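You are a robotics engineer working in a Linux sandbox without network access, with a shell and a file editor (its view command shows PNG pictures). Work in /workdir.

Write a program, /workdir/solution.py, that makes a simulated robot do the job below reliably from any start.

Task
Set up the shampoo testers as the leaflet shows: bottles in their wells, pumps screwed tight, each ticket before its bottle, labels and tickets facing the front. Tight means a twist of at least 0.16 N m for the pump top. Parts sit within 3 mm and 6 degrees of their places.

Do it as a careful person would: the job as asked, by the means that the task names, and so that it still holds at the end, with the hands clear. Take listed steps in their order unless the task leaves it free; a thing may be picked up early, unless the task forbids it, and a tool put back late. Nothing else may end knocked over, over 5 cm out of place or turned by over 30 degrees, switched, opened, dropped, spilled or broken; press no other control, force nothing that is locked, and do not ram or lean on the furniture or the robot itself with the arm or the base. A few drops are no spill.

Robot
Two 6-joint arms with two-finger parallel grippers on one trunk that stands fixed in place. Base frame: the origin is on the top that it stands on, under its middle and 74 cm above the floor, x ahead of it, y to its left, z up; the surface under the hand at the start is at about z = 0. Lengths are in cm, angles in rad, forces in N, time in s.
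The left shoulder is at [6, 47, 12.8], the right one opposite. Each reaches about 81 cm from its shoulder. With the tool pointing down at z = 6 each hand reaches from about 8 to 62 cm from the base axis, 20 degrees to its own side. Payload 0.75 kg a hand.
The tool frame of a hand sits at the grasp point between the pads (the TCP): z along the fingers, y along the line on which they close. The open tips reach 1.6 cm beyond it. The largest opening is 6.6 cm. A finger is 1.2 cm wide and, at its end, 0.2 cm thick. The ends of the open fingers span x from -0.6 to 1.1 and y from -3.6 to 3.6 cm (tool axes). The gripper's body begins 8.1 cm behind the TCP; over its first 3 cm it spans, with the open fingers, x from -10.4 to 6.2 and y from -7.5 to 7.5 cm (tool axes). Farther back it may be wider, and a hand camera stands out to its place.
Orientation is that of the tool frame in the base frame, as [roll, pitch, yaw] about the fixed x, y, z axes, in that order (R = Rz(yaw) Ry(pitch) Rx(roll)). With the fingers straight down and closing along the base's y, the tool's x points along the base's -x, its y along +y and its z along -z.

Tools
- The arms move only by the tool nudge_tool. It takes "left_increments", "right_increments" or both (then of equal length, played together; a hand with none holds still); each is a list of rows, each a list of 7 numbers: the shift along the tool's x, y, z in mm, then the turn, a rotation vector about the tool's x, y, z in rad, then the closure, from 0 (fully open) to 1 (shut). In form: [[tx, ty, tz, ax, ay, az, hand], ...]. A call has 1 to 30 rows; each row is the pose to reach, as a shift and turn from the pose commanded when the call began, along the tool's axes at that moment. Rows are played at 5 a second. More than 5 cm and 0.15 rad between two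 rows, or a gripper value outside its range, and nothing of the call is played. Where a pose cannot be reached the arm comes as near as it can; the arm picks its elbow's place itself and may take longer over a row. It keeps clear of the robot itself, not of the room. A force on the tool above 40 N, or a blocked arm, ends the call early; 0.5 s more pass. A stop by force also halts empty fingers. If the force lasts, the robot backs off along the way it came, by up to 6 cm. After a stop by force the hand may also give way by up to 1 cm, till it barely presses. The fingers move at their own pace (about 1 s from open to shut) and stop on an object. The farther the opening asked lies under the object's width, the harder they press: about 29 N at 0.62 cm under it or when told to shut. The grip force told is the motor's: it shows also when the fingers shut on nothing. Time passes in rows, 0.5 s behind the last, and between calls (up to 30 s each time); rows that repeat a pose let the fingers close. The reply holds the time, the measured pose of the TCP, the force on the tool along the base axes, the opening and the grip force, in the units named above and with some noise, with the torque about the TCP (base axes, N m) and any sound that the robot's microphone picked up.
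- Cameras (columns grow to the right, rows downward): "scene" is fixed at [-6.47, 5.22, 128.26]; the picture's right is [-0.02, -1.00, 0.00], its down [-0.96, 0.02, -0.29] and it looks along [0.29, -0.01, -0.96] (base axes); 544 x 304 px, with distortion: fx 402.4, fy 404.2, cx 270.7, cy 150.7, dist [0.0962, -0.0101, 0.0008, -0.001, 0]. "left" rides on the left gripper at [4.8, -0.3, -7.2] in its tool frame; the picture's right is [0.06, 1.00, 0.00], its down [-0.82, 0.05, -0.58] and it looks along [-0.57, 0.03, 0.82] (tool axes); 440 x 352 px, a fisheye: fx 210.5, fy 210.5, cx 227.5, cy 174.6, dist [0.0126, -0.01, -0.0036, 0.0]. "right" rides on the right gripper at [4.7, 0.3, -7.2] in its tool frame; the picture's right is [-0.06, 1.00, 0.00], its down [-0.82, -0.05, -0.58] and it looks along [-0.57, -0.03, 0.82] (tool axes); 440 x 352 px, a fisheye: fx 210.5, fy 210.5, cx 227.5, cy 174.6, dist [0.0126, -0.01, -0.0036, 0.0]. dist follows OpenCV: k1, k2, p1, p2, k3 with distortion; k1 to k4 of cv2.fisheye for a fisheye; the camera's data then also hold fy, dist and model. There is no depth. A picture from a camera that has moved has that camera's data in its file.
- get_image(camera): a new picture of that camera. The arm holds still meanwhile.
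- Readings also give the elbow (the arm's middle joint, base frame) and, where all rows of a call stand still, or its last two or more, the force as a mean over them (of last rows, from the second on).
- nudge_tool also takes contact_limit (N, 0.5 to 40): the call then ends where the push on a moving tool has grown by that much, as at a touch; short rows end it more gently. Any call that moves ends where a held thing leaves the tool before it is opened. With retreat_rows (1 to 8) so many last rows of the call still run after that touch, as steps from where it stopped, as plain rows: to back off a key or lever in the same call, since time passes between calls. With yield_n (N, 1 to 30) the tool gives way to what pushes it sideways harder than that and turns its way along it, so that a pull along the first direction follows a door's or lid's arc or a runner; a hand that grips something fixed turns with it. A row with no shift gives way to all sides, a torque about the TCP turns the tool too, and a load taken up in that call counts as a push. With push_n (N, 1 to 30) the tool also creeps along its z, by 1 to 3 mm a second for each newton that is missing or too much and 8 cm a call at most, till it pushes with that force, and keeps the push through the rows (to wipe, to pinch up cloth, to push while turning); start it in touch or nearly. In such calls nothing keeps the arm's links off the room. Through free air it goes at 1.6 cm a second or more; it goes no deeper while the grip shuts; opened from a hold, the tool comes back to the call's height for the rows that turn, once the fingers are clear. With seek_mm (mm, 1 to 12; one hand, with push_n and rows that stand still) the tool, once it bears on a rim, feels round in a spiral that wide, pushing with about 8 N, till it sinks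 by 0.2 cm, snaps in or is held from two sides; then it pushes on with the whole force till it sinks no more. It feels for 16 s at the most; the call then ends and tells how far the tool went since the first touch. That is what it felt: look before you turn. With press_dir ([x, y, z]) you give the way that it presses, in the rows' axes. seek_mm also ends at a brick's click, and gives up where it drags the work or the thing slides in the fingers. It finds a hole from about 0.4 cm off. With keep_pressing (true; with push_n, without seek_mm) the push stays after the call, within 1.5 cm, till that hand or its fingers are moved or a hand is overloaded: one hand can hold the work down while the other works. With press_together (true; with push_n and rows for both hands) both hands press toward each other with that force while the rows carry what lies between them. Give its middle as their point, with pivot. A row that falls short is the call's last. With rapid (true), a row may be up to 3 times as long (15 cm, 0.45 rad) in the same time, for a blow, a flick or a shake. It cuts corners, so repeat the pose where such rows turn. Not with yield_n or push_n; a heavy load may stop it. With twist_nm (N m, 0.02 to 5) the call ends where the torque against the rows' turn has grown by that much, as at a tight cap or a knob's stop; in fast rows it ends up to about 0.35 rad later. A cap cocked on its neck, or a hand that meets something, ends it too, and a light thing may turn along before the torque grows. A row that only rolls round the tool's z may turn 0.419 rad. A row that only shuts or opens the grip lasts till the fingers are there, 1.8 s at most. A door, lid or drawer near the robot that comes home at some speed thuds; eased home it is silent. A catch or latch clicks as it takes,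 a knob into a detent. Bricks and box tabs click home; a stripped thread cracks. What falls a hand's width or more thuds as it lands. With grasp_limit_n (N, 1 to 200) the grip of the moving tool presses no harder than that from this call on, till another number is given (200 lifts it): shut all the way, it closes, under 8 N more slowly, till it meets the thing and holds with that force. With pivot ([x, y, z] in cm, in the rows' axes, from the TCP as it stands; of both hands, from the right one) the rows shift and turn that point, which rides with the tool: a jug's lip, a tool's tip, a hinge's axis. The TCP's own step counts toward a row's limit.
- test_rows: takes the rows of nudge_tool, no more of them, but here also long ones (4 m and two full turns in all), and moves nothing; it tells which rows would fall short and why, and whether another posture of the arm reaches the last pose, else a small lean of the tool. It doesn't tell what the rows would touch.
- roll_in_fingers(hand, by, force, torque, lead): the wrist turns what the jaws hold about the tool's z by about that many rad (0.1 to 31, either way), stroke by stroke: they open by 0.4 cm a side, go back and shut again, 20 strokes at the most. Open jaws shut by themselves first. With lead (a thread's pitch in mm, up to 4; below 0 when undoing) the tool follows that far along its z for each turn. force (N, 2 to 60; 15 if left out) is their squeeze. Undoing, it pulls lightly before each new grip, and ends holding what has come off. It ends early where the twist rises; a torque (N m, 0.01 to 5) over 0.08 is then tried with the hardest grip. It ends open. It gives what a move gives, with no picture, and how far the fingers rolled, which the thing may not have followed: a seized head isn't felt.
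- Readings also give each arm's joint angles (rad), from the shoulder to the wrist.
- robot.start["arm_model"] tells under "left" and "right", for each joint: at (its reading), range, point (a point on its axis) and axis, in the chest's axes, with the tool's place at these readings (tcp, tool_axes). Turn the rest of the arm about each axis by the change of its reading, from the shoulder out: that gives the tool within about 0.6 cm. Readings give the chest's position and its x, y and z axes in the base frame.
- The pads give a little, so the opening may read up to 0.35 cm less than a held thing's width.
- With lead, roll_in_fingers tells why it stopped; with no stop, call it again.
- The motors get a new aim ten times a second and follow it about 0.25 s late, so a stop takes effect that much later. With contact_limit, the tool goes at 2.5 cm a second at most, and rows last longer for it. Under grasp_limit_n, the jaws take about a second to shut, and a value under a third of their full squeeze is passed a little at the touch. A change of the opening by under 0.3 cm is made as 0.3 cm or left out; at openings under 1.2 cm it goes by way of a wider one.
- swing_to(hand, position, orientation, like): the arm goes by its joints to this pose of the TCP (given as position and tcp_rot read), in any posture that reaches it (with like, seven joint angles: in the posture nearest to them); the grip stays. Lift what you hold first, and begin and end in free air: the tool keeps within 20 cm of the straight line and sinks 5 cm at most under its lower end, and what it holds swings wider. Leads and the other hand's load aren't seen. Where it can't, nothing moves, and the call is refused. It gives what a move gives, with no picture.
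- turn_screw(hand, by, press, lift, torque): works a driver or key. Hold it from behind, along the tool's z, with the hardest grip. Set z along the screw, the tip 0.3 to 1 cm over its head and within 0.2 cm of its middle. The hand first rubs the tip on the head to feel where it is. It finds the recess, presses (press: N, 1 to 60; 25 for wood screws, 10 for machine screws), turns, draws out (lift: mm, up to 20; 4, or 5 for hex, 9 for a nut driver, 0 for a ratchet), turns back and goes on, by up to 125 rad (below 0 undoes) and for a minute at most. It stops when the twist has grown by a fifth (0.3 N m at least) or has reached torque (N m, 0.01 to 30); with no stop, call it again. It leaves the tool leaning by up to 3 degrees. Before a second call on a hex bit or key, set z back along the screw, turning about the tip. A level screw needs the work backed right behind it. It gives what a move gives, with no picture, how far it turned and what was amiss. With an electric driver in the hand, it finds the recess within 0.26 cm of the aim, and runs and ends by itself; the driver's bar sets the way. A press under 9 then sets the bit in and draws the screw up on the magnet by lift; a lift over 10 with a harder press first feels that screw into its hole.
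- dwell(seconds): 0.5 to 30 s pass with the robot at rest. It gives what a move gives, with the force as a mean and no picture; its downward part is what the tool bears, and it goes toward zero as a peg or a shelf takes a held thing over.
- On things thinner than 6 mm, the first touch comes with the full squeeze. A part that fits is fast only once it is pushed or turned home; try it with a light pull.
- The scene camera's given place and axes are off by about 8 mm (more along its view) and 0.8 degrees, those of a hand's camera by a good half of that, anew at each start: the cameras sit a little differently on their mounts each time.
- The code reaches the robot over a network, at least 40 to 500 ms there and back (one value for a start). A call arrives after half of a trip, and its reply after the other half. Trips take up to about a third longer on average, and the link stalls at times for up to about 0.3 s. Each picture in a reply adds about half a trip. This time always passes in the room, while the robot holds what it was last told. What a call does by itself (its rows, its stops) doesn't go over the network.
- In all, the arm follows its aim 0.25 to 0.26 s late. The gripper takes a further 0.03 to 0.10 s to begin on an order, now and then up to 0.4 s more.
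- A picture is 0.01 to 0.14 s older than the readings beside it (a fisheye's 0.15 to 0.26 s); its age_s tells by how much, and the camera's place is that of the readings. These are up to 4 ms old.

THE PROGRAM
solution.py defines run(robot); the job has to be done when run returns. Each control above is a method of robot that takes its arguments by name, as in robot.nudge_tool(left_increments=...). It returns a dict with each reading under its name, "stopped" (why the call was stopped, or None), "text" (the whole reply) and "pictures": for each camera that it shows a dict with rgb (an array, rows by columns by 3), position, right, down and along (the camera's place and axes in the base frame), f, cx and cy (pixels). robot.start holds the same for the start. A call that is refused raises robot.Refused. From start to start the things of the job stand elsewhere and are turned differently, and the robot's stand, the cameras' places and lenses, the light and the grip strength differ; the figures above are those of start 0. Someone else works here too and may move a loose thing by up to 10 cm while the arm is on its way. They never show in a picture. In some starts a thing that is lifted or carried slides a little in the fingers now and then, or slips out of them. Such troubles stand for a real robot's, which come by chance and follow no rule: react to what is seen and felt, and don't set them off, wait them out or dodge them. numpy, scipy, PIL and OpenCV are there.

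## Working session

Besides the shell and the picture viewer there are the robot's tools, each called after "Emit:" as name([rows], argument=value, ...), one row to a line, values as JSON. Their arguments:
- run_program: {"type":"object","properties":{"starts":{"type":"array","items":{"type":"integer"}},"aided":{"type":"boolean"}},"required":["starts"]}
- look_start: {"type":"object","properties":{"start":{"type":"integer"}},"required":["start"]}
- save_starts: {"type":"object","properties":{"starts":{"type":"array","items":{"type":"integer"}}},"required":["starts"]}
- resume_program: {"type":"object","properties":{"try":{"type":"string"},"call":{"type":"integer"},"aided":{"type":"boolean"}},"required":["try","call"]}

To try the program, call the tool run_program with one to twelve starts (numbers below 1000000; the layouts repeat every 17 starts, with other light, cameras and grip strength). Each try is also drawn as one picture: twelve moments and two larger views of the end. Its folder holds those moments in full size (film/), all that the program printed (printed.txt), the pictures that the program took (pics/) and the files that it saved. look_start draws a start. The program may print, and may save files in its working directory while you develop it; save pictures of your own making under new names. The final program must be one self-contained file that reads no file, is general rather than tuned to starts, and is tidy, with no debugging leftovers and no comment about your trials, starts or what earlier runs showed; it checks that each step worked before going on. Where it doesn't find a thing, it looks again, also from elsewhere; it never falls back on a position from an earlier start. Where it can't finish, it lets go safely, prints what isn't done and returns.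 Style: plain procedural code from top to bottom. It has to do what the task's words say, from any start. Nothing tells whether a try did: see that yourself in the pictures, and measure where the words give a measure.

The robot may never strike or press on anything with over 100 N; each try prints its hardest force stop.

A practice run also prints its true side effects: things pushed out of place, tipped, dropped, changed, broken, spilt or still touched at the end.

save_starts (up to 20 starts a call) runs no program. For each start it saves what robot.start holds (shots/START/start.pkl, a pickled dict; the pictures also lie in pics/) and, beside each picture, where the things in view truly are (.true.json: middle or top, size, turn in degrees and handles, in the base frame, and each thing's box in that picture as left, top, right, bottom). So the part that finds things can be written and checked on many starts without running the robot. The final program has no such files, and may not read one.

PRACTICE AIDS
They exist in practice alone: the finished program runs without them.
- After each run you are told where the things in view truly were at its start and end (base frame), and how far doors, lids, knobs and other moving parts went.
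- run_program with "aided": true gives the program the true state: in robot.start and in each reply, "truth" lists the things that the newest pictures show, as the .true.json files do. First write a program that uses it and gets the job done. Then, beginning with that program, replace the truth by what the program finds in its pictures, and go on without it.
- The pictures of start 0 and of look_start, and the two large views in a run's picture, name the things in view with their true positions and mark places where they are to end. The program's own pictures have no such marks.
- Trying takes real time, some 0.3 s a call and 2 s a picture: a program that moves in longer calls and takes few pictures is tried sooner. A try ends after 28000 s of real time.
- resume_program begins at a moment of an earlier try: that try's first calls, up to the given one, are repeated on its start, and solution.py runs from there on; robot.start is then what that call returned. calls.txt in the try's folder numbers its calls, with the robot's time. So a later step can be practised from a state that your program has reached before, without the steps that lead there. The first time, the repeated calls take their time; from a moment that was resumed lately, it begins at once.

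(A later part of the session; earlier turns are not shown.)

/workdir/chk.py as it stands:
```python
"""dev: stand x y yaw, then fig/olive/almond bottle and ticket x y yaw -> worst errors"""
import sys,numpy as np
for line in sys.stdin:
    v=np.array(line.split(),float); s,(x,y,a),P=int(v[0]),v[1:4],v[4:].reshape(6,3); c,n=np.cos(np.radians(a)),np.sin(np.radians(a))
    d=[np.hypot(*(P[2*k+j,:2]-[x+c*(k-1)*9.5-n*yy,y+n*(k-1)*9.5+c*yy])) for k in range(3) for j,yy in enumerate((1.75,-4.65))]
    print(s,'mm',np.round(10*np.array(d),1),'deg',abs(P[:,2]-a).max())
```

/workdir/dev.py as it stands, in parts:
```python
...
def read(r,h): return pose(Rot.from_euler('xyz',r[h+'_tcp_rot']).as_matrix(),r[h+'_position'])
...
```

View /workdir/runs/069_start206/film.png

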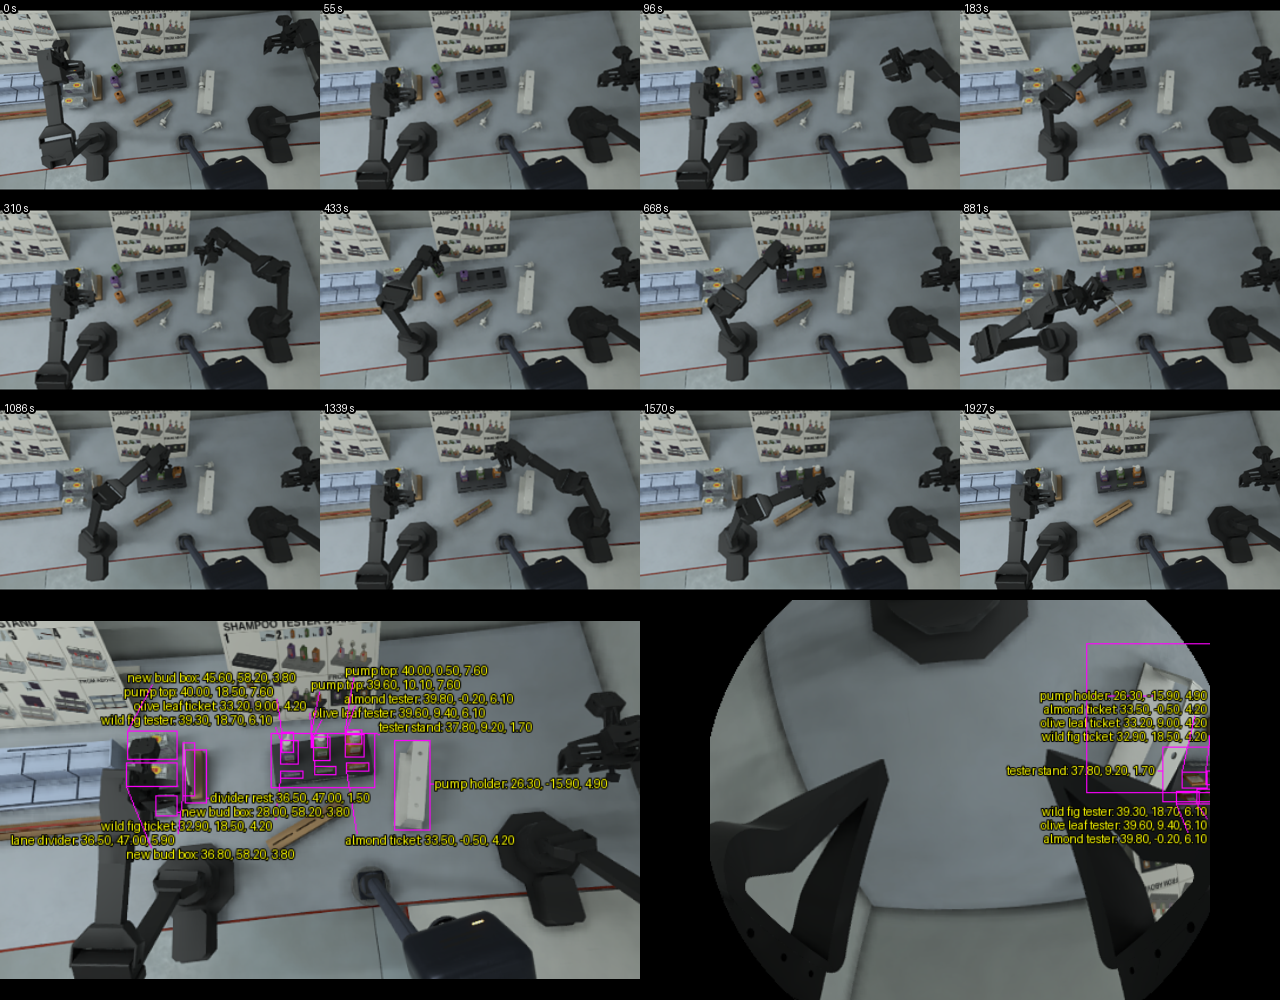

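Emit:
run_program(starts=[214,215,216,217,218,219,220,221])

```text
start 214: the program ran to its end; ended at 1681 s after 807 calls; force stops 0; side effects: none; picture: runs/070_start214/film.png
truly, at the start (base frame, cm): tester stand middle [41.9, 19.2, 1.7], turned -78.0 degrees; wild fig tester middle [36.1, 41.3, 5.3], turned -106.0 degrees; wild fig ticket middle [19.9, 21.2, 3.1], turned -89.0 degrees; olive leaf tester middle [46.9, 42.1, 5.3], turned -116.0 degrees; olive leaf ticket middle [20.0, 13.7, 3.1], turned -89.0 degrees; almond tester middle [26.6, 44.1, 5.3], turned -33.0 degrees; almond ticket middle [19.7, 28.7, 3.1], turned -89.0 degrees; pump top middle [22.3, -0.7, 1.6], turned 6.0 degrees; pump top middle [36.2, -14.3, 1.3], turned 116.0 degrees; pump top middle [15.4, 10.3, 1.9], turned -92.0 degrees; lane divider middle [36.5, 57.0, 5.9], turned 0.0 degrees; divider rest middle [36.5, 57.0, 1.5], turned 0.0 degrees; ticket rest middle [19.9, 21.2, 1.1], turned -89.0 degrees; new bud box middle [36.8, 68.2, 3.8], turned -93.0 degrees; new bud box middle [28.0, 68.2, 3.8], turned 86.0 degrees; leaflet middle [63.7, 17.6, 13.3], turned -89.0 degrees
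truly, at the end (base frame, cm): tester stand middle [41.9, 19.2, 1.7], turned -78.0 degrees; wild fig tester middle [41.5, 29.0, 6.1], turned -77.0 degrees; wild fig ticket middle [35.4, 27.5, 4.2], turned -78.0 degrees; olive leaf tester middle [43.7, 19.7, 6.1], turned -78.0 degrees; olive leaf ticket middle [37.5, 18.2, 4.2], turned -78.0 degrees; almond tester middle [45.8, 10.4, 6.1], turned -79.0 degrees; almond ticket middle [39.5, 8.9, 4.2], turned -78.0 degrees; pump top middle [45.5, 11.0, 7.6], turned -158.0 degrees; pump top middle [42.1, 28.6, 7.6], turned 57.0 degrees; pump top middle [43.3, 20.3, 7.6], turned -144.0 degrees; lane divider middle [36.5, 57.0, 5.9], turned 0.0 degrees; divider rest middle [36.5, 57.0, 1.5], turned 0.0 degrees; new bud box middle [28.0, 68.2, 3.8], turned 86.0 degrees; ticket rest middle [19.8, 21.3, 1.1], turned -89.0 degrees; new bud box middle [36.8, 68.2, 3.8], turned -93.0 degrees; new bud box middle [45.6, 68.2, 3.8], turned -82.0 degrees
The testers are set up.

start 215: the program ran to its end; ended at 1530 s after 730 calls; force stops 0; side effects: none; picture: runs/070_start215/film.png
truly, at the start (base frame, cm): tester stand middle [36.9, 10.2, 1.7], turned -98.0 degrees; wild fig tester middle [36.1, 33.2, 5.3], turned -93.0 degrees; wild fig ticket middle [20.7, 17.3, 3.1], turned -110.0 degrees; olive leaf tester middle [44.0, 34.9, 5.3], turned -126.0 degrees; olive leaf ticket middle [18.2, 10.3, 3.1], turned -110.0 degrees; almond tester middle [17.0, 36.3, 5.3], turned -43.0 degrees; almond ticket middle [23.2, 24.4, 3.1], turned -110.0 degrees; pump top middle [46.0, -23.4, 1.3], turned -77.0 degrees; pump top middle [21.8, -19.7, 1.2], turned 106.0 degrees; pump top middle [46.2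, -10.6, 1.3], turned -98.0 degrees; pump holder middle [34.6, -13.2, 4.9], turned -98.0 degrees; ticket rest middle [20.7, 17.3, 1.1], turned -110.0 degrees; lane divider middle [36.5, 52.0, 5.9], turned 0.0 degrees; leaflet middle [64.2, 22.9, 13.3], turned -85.0 degrees; divider rest middle [36.5, 52.0, 1.5], turned 0.0 degrees
truly, at the end (base frame, cm): tester stand middle [36.9, 10.2, 1.7], turned -98.0 degrees; wild fig tester middle [40.0, 19.4, 6.1], turned -97.0 degrees; wild fig ticket middle [33.7, 20.1, 4.2], turned -98.0 degrees; olive leaf tester middle [38.6, 10.0, 6.1], turned -98.0 degrees; olive leaf ticket middle [32.3, 10.8, 4.2], turned -98.0 degrees; almond tester middle [37.2, 0.7, 6.1], turned -98.0 degrees; almond ticket middle [31.0, 1.3, 4.2], turned -98.0 degrees; pump top middle [38.6, 10.7, 7.6], turned 178.0 degrees; pump top middle [39.6, 20.0, 7.6], turned -147.0 degrees; pump top middle [37.5, 1.3, 7.6], turned 159.0 degrees; lane divider middle [36.5, 52.0, 5.9], turned 0.0 degrees; new bud box middle [28.0, 63.2, 3.8], turned 86.0 degrees; divider rest middle [36.5, 52.0, 1.5], turned 0.0 degrees; new bud box middle [36.8, 63.2, 3.8], turned -93.0 degrees; ticket rest middle [20.6, 17.5, 1.1], turned -109.0 degrees; new bud box middle [45.6, 63.2, 3.8], turned -82.0 degrees
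The testers are set up.

start 216: the program ran to its end; ended at 1607 s after 875 calls; force stops 0; side effects: none; picture: runs/070_start216/film.png
truly, at the start (base frame, cm): tester stand middle [33.7, -1.3, 1.7], turned -91.0 degrees; wild fig tester middle [36.3, 27.2, 5.3], turned -70.0 degrees; wild fig ticket middle [23.2, -2.6, 3.1], turned -88.0 degrees; olive leaf tester middle [48.1, 24.8, 5.3], turned -141.0 degrees; olive leaf ticket middle [23.4, -10.1, 3.1], turned -88.0 degrees; almond tester middle [28.9, 19.4, 5.3], turned -8.0 degrees; almond ticket middle [23.0, 4.9, 3.1], turned -88.0 degrees; pump top middle [22.6, -31.5, 1.5], turned 76.0 degrees; pump top middle [13.5, -17.0, 1.3], turned 171.0 degrees; pump top middle [48.0, 1.5, 1.3], turned 93.0 degrees; pump holder middle [32.9, -28.1, 4.9], turned -93.0 degrees; ticket rest middle [23.2, -2.6, 1.1], turned -88.0 degrees; lane divider middle [36.5, 37.0, 5.9], turned 0.0 degrees; divider rest middle [36.5, 37.0, 1.5], turned 0.0 degrees; leaflet middle [63.3, -4.8, 13.3], turned -94.0 degrees; new bud box middle [36.8, 48.2, 3.8], turned -93.0 degrees
truly, at the end (base frame, cm): tester stand middle [33.7, -1.3, 1.7], turned -91.0 degrees; wild fig tester middle [35.6, 8.2, 6.1], turned -92.0 degrees; wild fig ticket middle [29.3, 8.2, 4.2], turned -91.0 degrees; olive leaf tester middle [35.5, -1.3, 6.1], turned -89.0 degrees; olive leaf ticket middle [29.1, -1.2, 4.2], turned -91.0 degrees; almond tester middle [35.3, -11.0, 6.1], turned -93.0 degrees; almond ticket middle [28.9, -10.8, 4.2], turned -91.0 degrees; pump top middle [35.8, 8.9, 7.6], turned 168.0 degrees; pump top middle [35.8, -0.6, 7.6], turned 161.0 degrees; pump top middle [35.7, -10.3, 7.6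], turned 150.0 degrees; new bud box middle [28.0, 48.2, 3.8], turned 86.0 degrees; new bud box middle [36.8, 48.2, 3.8], turned -93.0 degrees; lane divider middle [36.5, 37.0, 5.9], turned 0.0 degrees; pump holder middle [32.9, -28.1, 4.9], turned -93.0 degrees; divider rest middle [36.5, 37.0, 1.5], turned 0.0 degrees; new bud box middle [45.6, 48.2, 3.8], turned -82.0 degrees
The testers are set up.

start 217: the program ran to its end; ended at 1522 s after 782 calls; force stops 0; side effects: none; picture: runs/070_start217/film.png
truly, at the start (base frame, cm): tester stand middle [33.6, 9.9, 1.7], turned -90.0 degrees; wild fig tester middle [36.8, 31.3, 5.3], turned -51.0 degrees; wild fig ticket middle [19.9, 9.9, 3.1], turned -92.0 degrees; olive leaf tester middle [44.7, 30.6, 5.3], turned -36.0 degrees; olive leaf ticket middle [19.6, 2.4, 3.1], turned -92.0 degrees; almond tester middle [26.0, 38.7, 5.3], turned 74.0 degrees; almond ticket middle [20.2, 17.4, 3.1], turned -92.0 degrees; pump top middle [25.9, -12.6, 1.3], turned -33.0 degrees; pump top middle [28.0, -23.8, 0.8], turned -154.0 degrees; pump top middle [48.6, -6.5, 1.3], turned 51.0 degrees; pump holder middle [37.3, -15.3, 4.9], turned -90.0 degrees; ticket rest middle [19.9, 9.9, 1.1], turned -92.0 degrees; leaflet middle [64.2, 8.1, 13.3], turned -90.0 degrees; lane divider middle [36.5, 47.0, 5.9], turned 0.0 degrees; divider rest middle [36.5, 47.0, 1.5], turned 0.0 degrees
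truly, at the end (base frame, cm): tester stand middle [33.6, 9.9, 1.7], turned -90.0 degrees; wild fig tester middle [35.4, 19.4, 6.1], turned -91.0 degrees; wild fig ticket middle [29.0, 19.4, 4.2], turned -90.0 degrees; olive leaf tester middle [35.4, 10.0, 6.1], turned -89.0 degrees; olive leaf ticket middle [29.0, 10.0, 4.2], turned -90.0 degrees; almond tester middle [35.4, 0.4, 6.1], turned -92.0 degrees; almond ticket middle [28.9, 0.4, 4.2], turned -90.0 degrees; pump top middle [35.0, 20.0, 7.6], turned -147.0 degrees; pump top middle [35.7, 1.1, 7.6], turned 153.0 degrees; pump top middle [35.6, 10.7, 7.6], turned 167.0 degrees; lane divider middle [36.5, 47.0, 5.9], turned 0.0 degrees; new bud box middle [28.0, 58.2, 3.8], turned 86.0 degrees; divider rest middle [36.5, 47.0, 1.5], turned 0.0 degrees; new bud box middle [36.8, 58.2, 3.8], turned -93.0 degrees; new bud box middle [45.6, 58.2, 3.8], turned -82.0 degrees; pump holder middle [37.3, -15.3, 4.9], turned -90.0 degrees
The testers are set up.

start 218: the program ran to its end; ended at 1413 s after 760 calls; force stops 0; side effects: none; picture: runs/070_start218/film.png
truly, at the start (base frame, cm): tester stand middle [37.2, -2.2, 1.7], turned -72.0 degrees; wild fig tester middle [35.9, 23.5, 5.3], turned 22.0 degrees; wild fig ticket middle [23.0, -1.0, 3.1], turned -90.0 degrees; olive leaf tester middle [49.3, 22.8, 5.3], turned -128.0 degrees; olive leaf ticket middle [23.0, -8.5, 3.1], turned -90.0 degrees; almond tester middle [18.5, 16.8, 5.3], turned -61.0 degrees; almond ticket middle [23.0, 6.5, 3.1], turned -90.0 degrees; pump top middle [18.7, -26.4, 1.3], turned 165.0 degrees; pump top middle [15.5, -18.6, 1.3], turned -156.0 degrees; pump top middle [53.6, -32.3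, 1.3], turned -49.0 degrees; pump holder middle [36.0, -29.9, 4.9], turned -92.0 degrees; ticket rest middle [23.0, -1.0, 1.1], turned -90.0 degrees; lane divider middle [36.5, 37.0, 5.9], turned 0.0 degrees; leaflet middle [63.7, -7.4, 13.3], turned -92.0 degrees; divider rest middle [36.5, 37.0, 1.5], turned 0.0 degrees; new bud box middle [36.8, 48.2, 3.8], turned -93.0 degrees
truly, at the end (base frame, cm): tester stand middle [37.2, -2.2, 1.7], turned -72.0 degrees; wild fig tester middle [36.1, 7.4, 6.1], turned -72.0 degrees; wild fig ticket middle [30.0, 5.6, 4.2], turned -72.0 degrees; olive leaf tester middle [38.8, -1.7, 6.1], turned -72.0 degrees; olive leaf ticket middle [32.8, -3.6, 4.2], turned -73.0 degrees; almond tester middle [41.7, -10.8, 6.1], turned -75.0 degrees; almond ticket middle [35.7, -12.5, 4.2], turned -72.0 degrees; pump top middle [36.1, 8.1, 7.6], turned 175.0 degrees; pump top middle [38.8, -1.0, 7.6], turned -178.0 degrees; pump top middle [41.7, -10.0, 7.6], turned -179.0 degrees; new bud box middle [28.0, 48.2, 3.8], turned 86.0 degrees; lane divider middle [36.5, 37.0, 5.9], turned 0.0 degrees; new bud box middle [36.8, 48.2, 3.8], turned -93.0 degrees; divider rest middle [36.5, 37.0, 1.5], turned 0.0 degrees; pump holder middle [36.0, -29.9, 4.9], turned -92.0 degrees; new bud box middle [45.6, 48.2, 3.8], turned -82.0 degrees
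The testers are set up.

start 219: the program ran to its end; ended at 1656 s after 803 calls; force stops 0; side effects: none; picture: runs/070_start219/film.png
truly, at the start (base frame, cm): tester stand middle [29.5, -1.0, 1.7], turned -90.0 degrees; wild fig tester middle [31.9, 23.4, 5.3], turned -76.0 degrees; wild fig ticket middle [14.0, 1.7, 3.1], turned -104.0 degrees; olive leaf tester middle [43.0, 16.4, 5.3], turned -111.0 degrees; olive leaf ticket middle [12.1, -5.5, 3.1], turned -104.0 degrees; almond tester middle [18.5, 23.9, 5.3], turned 3.0 degrees; almond ticket middle [15.9, 9.0, 3.1], turned -104.0 degrees; pump top middle [43.7, 0.8, 1.3], turned -90.0 degrees; pump top middle [21.7, -31.7, 1.3], turned -4.0 degrees; pump top middle [28.2, -29.5, 1.2], turned 48.0 degrees; pump holder middle [25.1, -25.7, 4.9], turned -89.0 degrees; leaflet middle [58.6, 1.0, 13.3], turned -86.0 degrees; ticket rest middle [14.0, 1.7, 1.1], turned -104.0 degrees; lane divider middle [31.5, 37.0, 5.9], turned 0.0 degrees; divider rest middle [31.5, 37.0, 1.5], turned 0.0 degrees
truly, at the end (base frame, cm): tester stand middle [29.5, -1.0, 1.7], turned -90.0 degrees; wild fig tester middle [31.3, 8.5, 6.1], turned -90.0 degrees; wild fig ticket middle [24.9, 8.4, 4.2], turned -90.0 degrees; olive leaf tester middle [31.3, -1.1, 6.1], turned -92.0 degrees; olive leaf ticket middle [24.9, -1.1, 4.2], turned -90.0 degrees; almond tester middle [31.2, -10.6, 6.1], turned -90.0 degrees; almond ticket middle [24.8, -10.4, 4.2], turned -90.0 degrees; pump top middle [31.8, -0.5, 7.6], turned 142.0 degrees; pump top middle [30.7, 8.9, 7.6], turned -126.0 degrees; pump top middle [31.3, -9.9, 7.6], turned 172.0 degrees; new bud box middle [23.0, 48.2, 3.8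], turned 86.0 degrees; lane divider middle [31.5, 37.0, 5.9], turned 0.0 degrees; new bud box middle [31.8, 48.2, 3.8], turned -93.0 degrees; divider rest middle [31.5, 37.0, 1.5], turned 0.0 degrees; pump holder middle [25.1, -25.7, 4.9], turned -89.0 degrees; new bud box middle [40.6, 48.2, 3.8], turned -82.0 degrees
The testers are set up.

start 220: the program ran to its end; ended at 1475 s after 722 calls; force stops 0; side effects: none; picture: runs/070_start220/film.png
truly, at the start (base frame, cm): tester stand middle [35.3, 13.3, 1.7], turned -90.0 degrees; wild fig tester middle [34.1, 40.6, 5.3], turned -68.0 degrees; wild fig ticket middle [20.3, 16.8, 3.1], turned -81.0 degrees; olive leaf tester middle [50.6, 37.1, 5.3], turned -150.0 degrees; olive leaf ticket middle [21.4, 9.4, 3.1], turned -81.0 degrees; almond tester middle [23.7, 33.7, 5.3], turned -34.0 degrees; almond ticket middle [19.2, 24.2, 3.1], turned -81.0 degrees; pump top middle [31.4, -19.3, 0.8], turned -124.0 degrees; pump top middle [48.9, 6.9, 1.3], turned -19.0 degrees; pump top middle [19.0, -3.9, 1.3], turned -7.0 degrees; pump holder middle [35.1, -11.0, 4.9], turned -85.0 degrees; lane divider middle [36.5, 52.0, 5.9], turned 0.0 degrees; ticket rest middle [20.3, 16.8, 1.1], turned -81.0 degrees; divider rest middle [36.5, 52.0, 1.5], turned 0.0 degrees; new bud box middle [36.8, 63.2, 3.8], turned -93.0 degrees; new bud box middle [45.6, 63.2, 3.8], turned -82.0 degrees
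truly, at the end (base frame, cm): tester stand middle [35.3, 13.3, 1.7], turned -90.0 degrees; wild fig tester middle [37.1, 22.8, 6.1], turned -92.0 degrees; wild fig ticket middle [30.7, 22.9, 4.2], turned -89.0 degrees; olive leaf tester middle [37.1, 13.3, 6.1], turned -90.0 degrees; olive leaf ticket middle [30.7, 13.4, 4.2], turned -90.0 degrees; almond tester middle [37.0, 3.9, 6.1], turned -91.0 degrees; almond ticket middle [30.7, 3.7, 4.2], turned -90.0 degrees; pump top middle [37.1, 4.6, 7.6], turned 172.0 degrees; pump top middle [37.3, 14.0, 7.6], turned 166.0 degrees; pump top middle [37.2, 23.5, 7.6], turned 173.0 degrees; lane divider middle [36.5, 52.0, 5.9], turned 0.0 degrees; new bud box middle [28.0, 63.2, 3.8], turned 86.0 degrees; divider rest middle [36.5, 52.0, 1.5], turned 0.0 degrees; new bud box middle [36.8, 63.2, 3.8], turned -93.0 degrees; ticket rest middle [20.1, 16.9, 1.1], turned -81.0 degrees; new bud box middle [45.6, 63.2, 3.8], turned -82.0 degrees
The testers are set up.

start 221: the program ran to its end; ended at 1765 s after 898 calls; force stops 0; side effects: none; picture: runs/070_start221/film.png
truly, at the start (base frame, cm): tester stand middle [40.1, -0.7, 1.7], turned -93.0 degrees; wild fig tester middle [33.3, 19.0, 5.3], turned -68.0 degrees; wild fig ticket middle [28.6, 0.0, 3.1], turned -93.0 degrees; olive leaf tester middle [46.2, 30.6, 5.3], turned -146.0 degrees; olive leaf ticket middle [28.2, -7.5, 3.1], turned -93.0 degrees; almond tester middle [23.0, 23.1, 5.3], turned 61.0 degrees; almond ticket middle [29.1, 7.4, 3.1], turned -93.0 degrees; pump top middle [23.0, 3.6, 1.3], turned -50.0 degrees; pump top middle [22.6, -19.7, 1.3], turned -175.0 degrees; pump top middle [29.2, -15.6, 0.8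], turned 51.0 degrees; pump holder middle [39.7, -24.2, 4.9], turned -93.0 degrees; ticket rest middle [28.6, 0.0, 1.1], turned -93.0 degrees; leaflet middle [61.2, 10.6, 13.3], turned -92.0 degrees; lane divider middle [36.5, 42.0, 5.9], turned 0.0 degrees; divider rest middle [36.5, 42.0, 1.5], turned 0.0 degrees
truly, at the end (base frame, cm): tester stand middle [40.1, -0.7, 1.7], turned -93.0 degrees; wild fig tester middle [42.4, 8.7, 6.1], turned -95.0 degrees; wild fig ticket middle [36.2, 9.0, 4.2], turned -93.0 degrees; olive leaf tester middle [41.9, -0.9, 6.1], turned -90.0 degrees; olive leaf ticket middle [35.5, -0.5, 4.2], turned -93.0 degrees; almond tester middle [41.3, -10.4, 6.1], turned -94.0 degrees; almond ticket middle [35.0, -9.9, 4.2], turned -93.0 degrees; pump top middle [41.5, -9.7, 7.6], turned 167.0 degrees; pump top middle [42.1, -0.2, 7.6], turned 166.0 degrees; pump top middle [42.6, 9.4, 7.6], turned 165.0 degrees; new bud box middle [28.0, 53.2, 3.8], turned 86.0 degrees; lane divider middle [36.5, 42.0, 5.9], turned 0.0 degrees; new bud box middle [36.8, 53.2, 3.8], turned -93.0 degrees; divider rest middle [36.5, 42.0, 1.5], turned 0.0 degrees; new bud box middle [45.6, 53.2, 3.8], turned -82.0 degrees; pump holder middle [39.7, -24.3, 4.9], turned -93.0 degrees
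The testers are set up.
```

```bash
cd /workdir && python chk.py <<'E'
214 41.9 19.2 -78 41.5 29.0 -77 35.4 27.5 -78 43.7 19.7 -78 37.5 18.2 -78 45.8 10.4 -79 39.5 8.9 -78
215 36.9 10.2 -98 40.0 19.4 -97 33.7 20.1 -98 38.6 10.0 -98 32.3 10.8 -98 37.2 0.7 -98 31.0 1.3 -98
216 33.7 -1.3 -91 35.6 8.2 -92 29.3 8.2 -91 35.5 -1.3 -89 29.1 -1.2 -91 35.3 -11.0 -93 28.9 -10.8 -91
217 33.6 9.9 -90 35.4 19.4 -91 29.0 19.4 -90 35.4 10.0 -89 29.0 10.0 -90 35.4 0.4 -92 28.9 0.4 -90
218 37.2 -2.2 -72 36.1 7.4 -72 30.0 5.6 -72 38.8 -1.7 -72 32.8 -3.6 -73 41.7 -10.8 -75 35.7 -12.5 -72
219 29.5 -1.0 -90 31.3 8.5 -90 24.9 8.4 -90 31.3 -1.1 -92 24.9 -1.1 -90 31.2 -10.6 -90 24.8 -10.4 -90
220 35.3 13.3 -90 37.1 22.8 -92 30.7 22.9 -89 37.1 13.3 -90 30.7 13.4 -90 37.0 3.9 -91 30.7 3.7 -90
221 40.1 -0.7 -93 42.4 8.7 -95 36.2 9.0 -93 41.9 -0.9 -90 35.5 -0.5 -93 41.3 -10.4 -94 35.0 -9.9 -93
E
cmp solution.py tmp/final_v4.py && echo same; cat anom.sh; for d in runs/069_* runs/070_*; do echo $d $(grep -ic "thud\|crack\|left the tool\|leaves the tool\|slip" $d/calls.txt) $(cat $d/printed.txt | tr '\n' ' '); done; head -5 runs/070_start221/calls.txt | cut -c1-200
```

```text
214 mm [2.  0.3 1.6 1.5 2.5 1.8] deg 1.0
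215 mm [0.6 1.8 0.5 0.5 1.9 1.4] deg 1.0
216 mm [0.4 1.2 0.6 0.5 1.7 0.8] deg 2.0
217 mm [0.5 0.5 1.1 1.1 0.5 0.5] deg 2.0
218 mm [1.7 2.6 0.8 0.4 1.5 1.7] deg 3.0
219 mm [0.5 1.1 1.1 1.1 1.1 1.1] deg 2.0
220 mm [0.5 1.1 0.5 1.1 1.1 1.1] deg 2.0
221 mm [0.6 2.5 1.2 0.6 1.3 0.6] deg 3.0
same
#!/bin/bash
# anom.sh RUNPREFIX : oddities of each start
for d in runs/$1_start*; do echo "== ${d#runs/} $(grep -c 'dip ' $d/printed.txt) dips, moves $(grep -c ' pick_up [a-z]* [a-z0-9]* <' $d/printed.txt), $(grep -o 'VERDICT [A-Z]*' $d/printed.txt)"
grep -E 'False|lose|-> None|STOP|TEXT|failed|let_go|feel_in|put_aside|find_fallen|Traceback|Error|Not done|~([1-9]|0\.[7-9])' $d/printed.txt | grep -v ' roll ' | sed -E 's/^ *([0-9]+) +[0-9]+ +/\1 /; s/ est\[.*//' | cut -c1-${W:-130} | head -${N:-14}; done
runs/069_start205 0 The testers are set up.
runs/069_start206 0 The testers are set up.
runs/069_start207 0 The testers are set up.
runs/069_start208 0 The testers are set up.
runs/069_start209 0 The testers are set up.
runs/069_start210 0 The testers are set up.
runs/069_start211 0 The testers are set up.
runs/069_start212 0 The testers are set up.
runs/069_start213 0 The testers are set up.
runs/070_start214 0 The testers are set up.
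runs/070_start215 0 The testers are set up.
runs/070_start216 0 The testers are set up.
runs/070_start217 0 The testers are set up.
runs/070_start218 0 The testers are set up.
runs/070_start219 0 The testers are set up.
runs/070_start220 0 The testers are set up.
runs/070_start221 0 The testers are set up.
1 0.8 s swing_to
2 4.7 s nudge_tool
3 5.5 s swing_to
4 8.6 s nudge_tool
5 14.6 s nudge_tool
```

View /workdir/runs/070_start221/film.png

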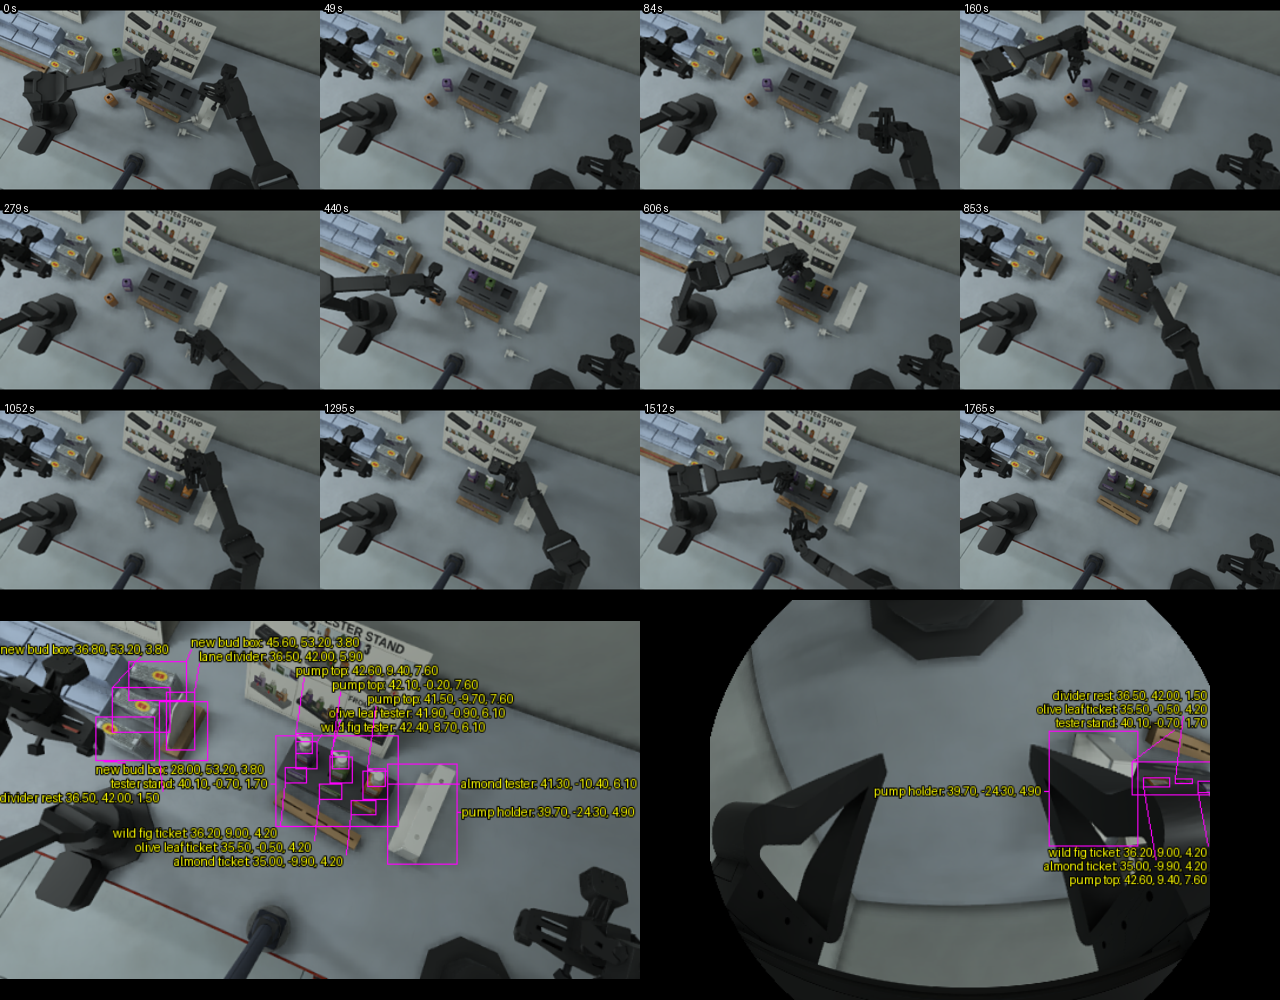

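```bash
cd /workdir && grep -n "^import\|^from\|open(\|pickle\|truth\|print(\|/workdir\|sleep" solution.py; grep -n -i "start [0-9]\|trial\|debug\|earlier run\|todo\|xxx" solution.py; python - <<'E'
import ast,re
s=open('solution.py').read(); t=ast.parse(s)
names=[n.name for n in t.body if isinstance(n,ast.FunctionDef)]
for n in t.body:
    if isinstance(n,ast.Assign):
        for g in n.targets: names+=[x.id for x in ast.walk(g) if isinstance(x,ast.Name)]
print('unused',[n for n in names if len(re.findall(r'\b'+n+r'\b',s))<2],'dups',{n for n in names if names.count(n)>1})
E
ls runs/070_start216 runs/070_start216/pics | head -14; ls runs/070_start216/pics | wc -l; cat sheet.py; for d in runs/069_* runs/070_*; do echo $d $(ls $d/pics/*.png | wc -l) $(awk '{print $4}' $d/calls.txt | sort | uniq -c | tr '\n' ' '); done
```

```text
6:from itertools import islice, permutations, product, takewhile
8:import cv2
9:import numpy as np
10:from scipy.spatial.transform import Rotation
2475:    print(f'Not done: {undone}, and all later steps.' if undone else 'The testers are set up.')
unused ['run'] dups set()
runs/070_start216:
calls.txt
film
film.png
pics
printed.txt
solution.py

runs/070_start216/pics:
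000_left.json
000_left.png
000_right.json
000_right.png
000_scene.json
342
"""sheet.py RUN from to [cols] [scale] [step]: contact sheet of a run's pics -> tmp/a.png"""
import sys,glob,os,cv2,numpy as np
run,a,b=sys.argv[1],int(sys.argv[2]),int(sys.argv[3]); cols=int(sys.argv[4]) if len(sys.argv)>4 else 6; sc=float(sys.argv[5]) if len(sys.argv)>5 else .6; step=int(sys.argv[6]) if len(sys.argv)>6 else 1
crop=eval(sys.argv[7]) if len(sys.argv)>7 else (0,0,440,352)
fs=sorted((int(os.path.basename(f).split('_')[0]),f) for f in glob.glob(f'runs/{run}/pics/*.png'))
ims=[]
for n,f in [x for x in fs if a<=x[0]<=b][::step]:
    im=cv2.resize(cv2.imread(f),(440,352))[crop[1]:crop[3],crop[0]:crop[2]]; im=cv2.resize(im,None,fx=sc,fy=sc,interpolation=cv2.INTER_AREA if sc<1 else cv2.INTER_CUBIC); cv2.putText(im,os.path.basename(f)[:-4],(2,12),0,.45,(0,255,255),1); ims.append(im)
while len(ims)%cols: ims.append(ims[0]*0)
cv2.imwrite('tmp/a.png',np.vstack([np.hstack(ims[i:i+cols]) for i in range(0,len(ims),cols)]))
runs/069_start205 155 152 dwell 152 get_image 451 nudge_tool 8 swing_to
runs/069_start206 167 164 dwell 164 get_image 518 nudge_tool 10 swing_to
runs/069_start207 161 158 dwell 158 get_image 468 nudge_tool 9 swing_to
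runs/069_start208 152 149 dwell 149 get_image 462 nudge_tool 9 swing_to
runs/069_start209 160 157 dwell 157 get_image 477 nudge_tool 9 swing_to
runs/069_start210 161 158 dwell 158 get_image 450 nudge_tool 8 swing_to
runs/069_start211 149 146 dwell 146 get_image 421 nudge_tool 8 swing_to
runs/069_start212 152 149 dwell 149 get_image 421 nudge_tool 9 swing_to
runs/069_start213 155 152 dwell 152 get_image 433 nudge_tool 9 swing_to
runs/070_start214 168 165 dwell 165 get_image 468 nudge_tool 9 swing_to
runs/070_start215 147 144 dwell 144 get_image 434 nudge_tool 8 swing_to
runs/070_start216 171 168 dwell 168 get_image 529 nudge_tool 10 swing_to
runs/070_start217 154 151 dwell 151 get_image 472 nudge_tool 8 swing_to
runs/070_start218 152 149 dwell 149 get_image 454 nudge_tool 8 swing_to
runs/070_start219 157 154 dwell 154 get_image 486 nudge_tool 9 swing_to
runs/070_start220 155 152 dwell 152 get_image 410 nudge_tool 8 swing_to
runs/070_start221 180 177 dwell 177 get_image 530 nudge_tool 14 swing_to
```

```bash
cd /workdir && python sheet.py 070_start221 1 900 15 .3 && cp tmp/a.png tmp/s221.png && python sheet.py 070_start216 1 900 15 .3 && cp tmp/a.png tmp/s216.png && python -c "
import cv2;print(cv2.imread('tmp/s221.png').shape)"
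```

```text
(1166, 1980, 3)
```

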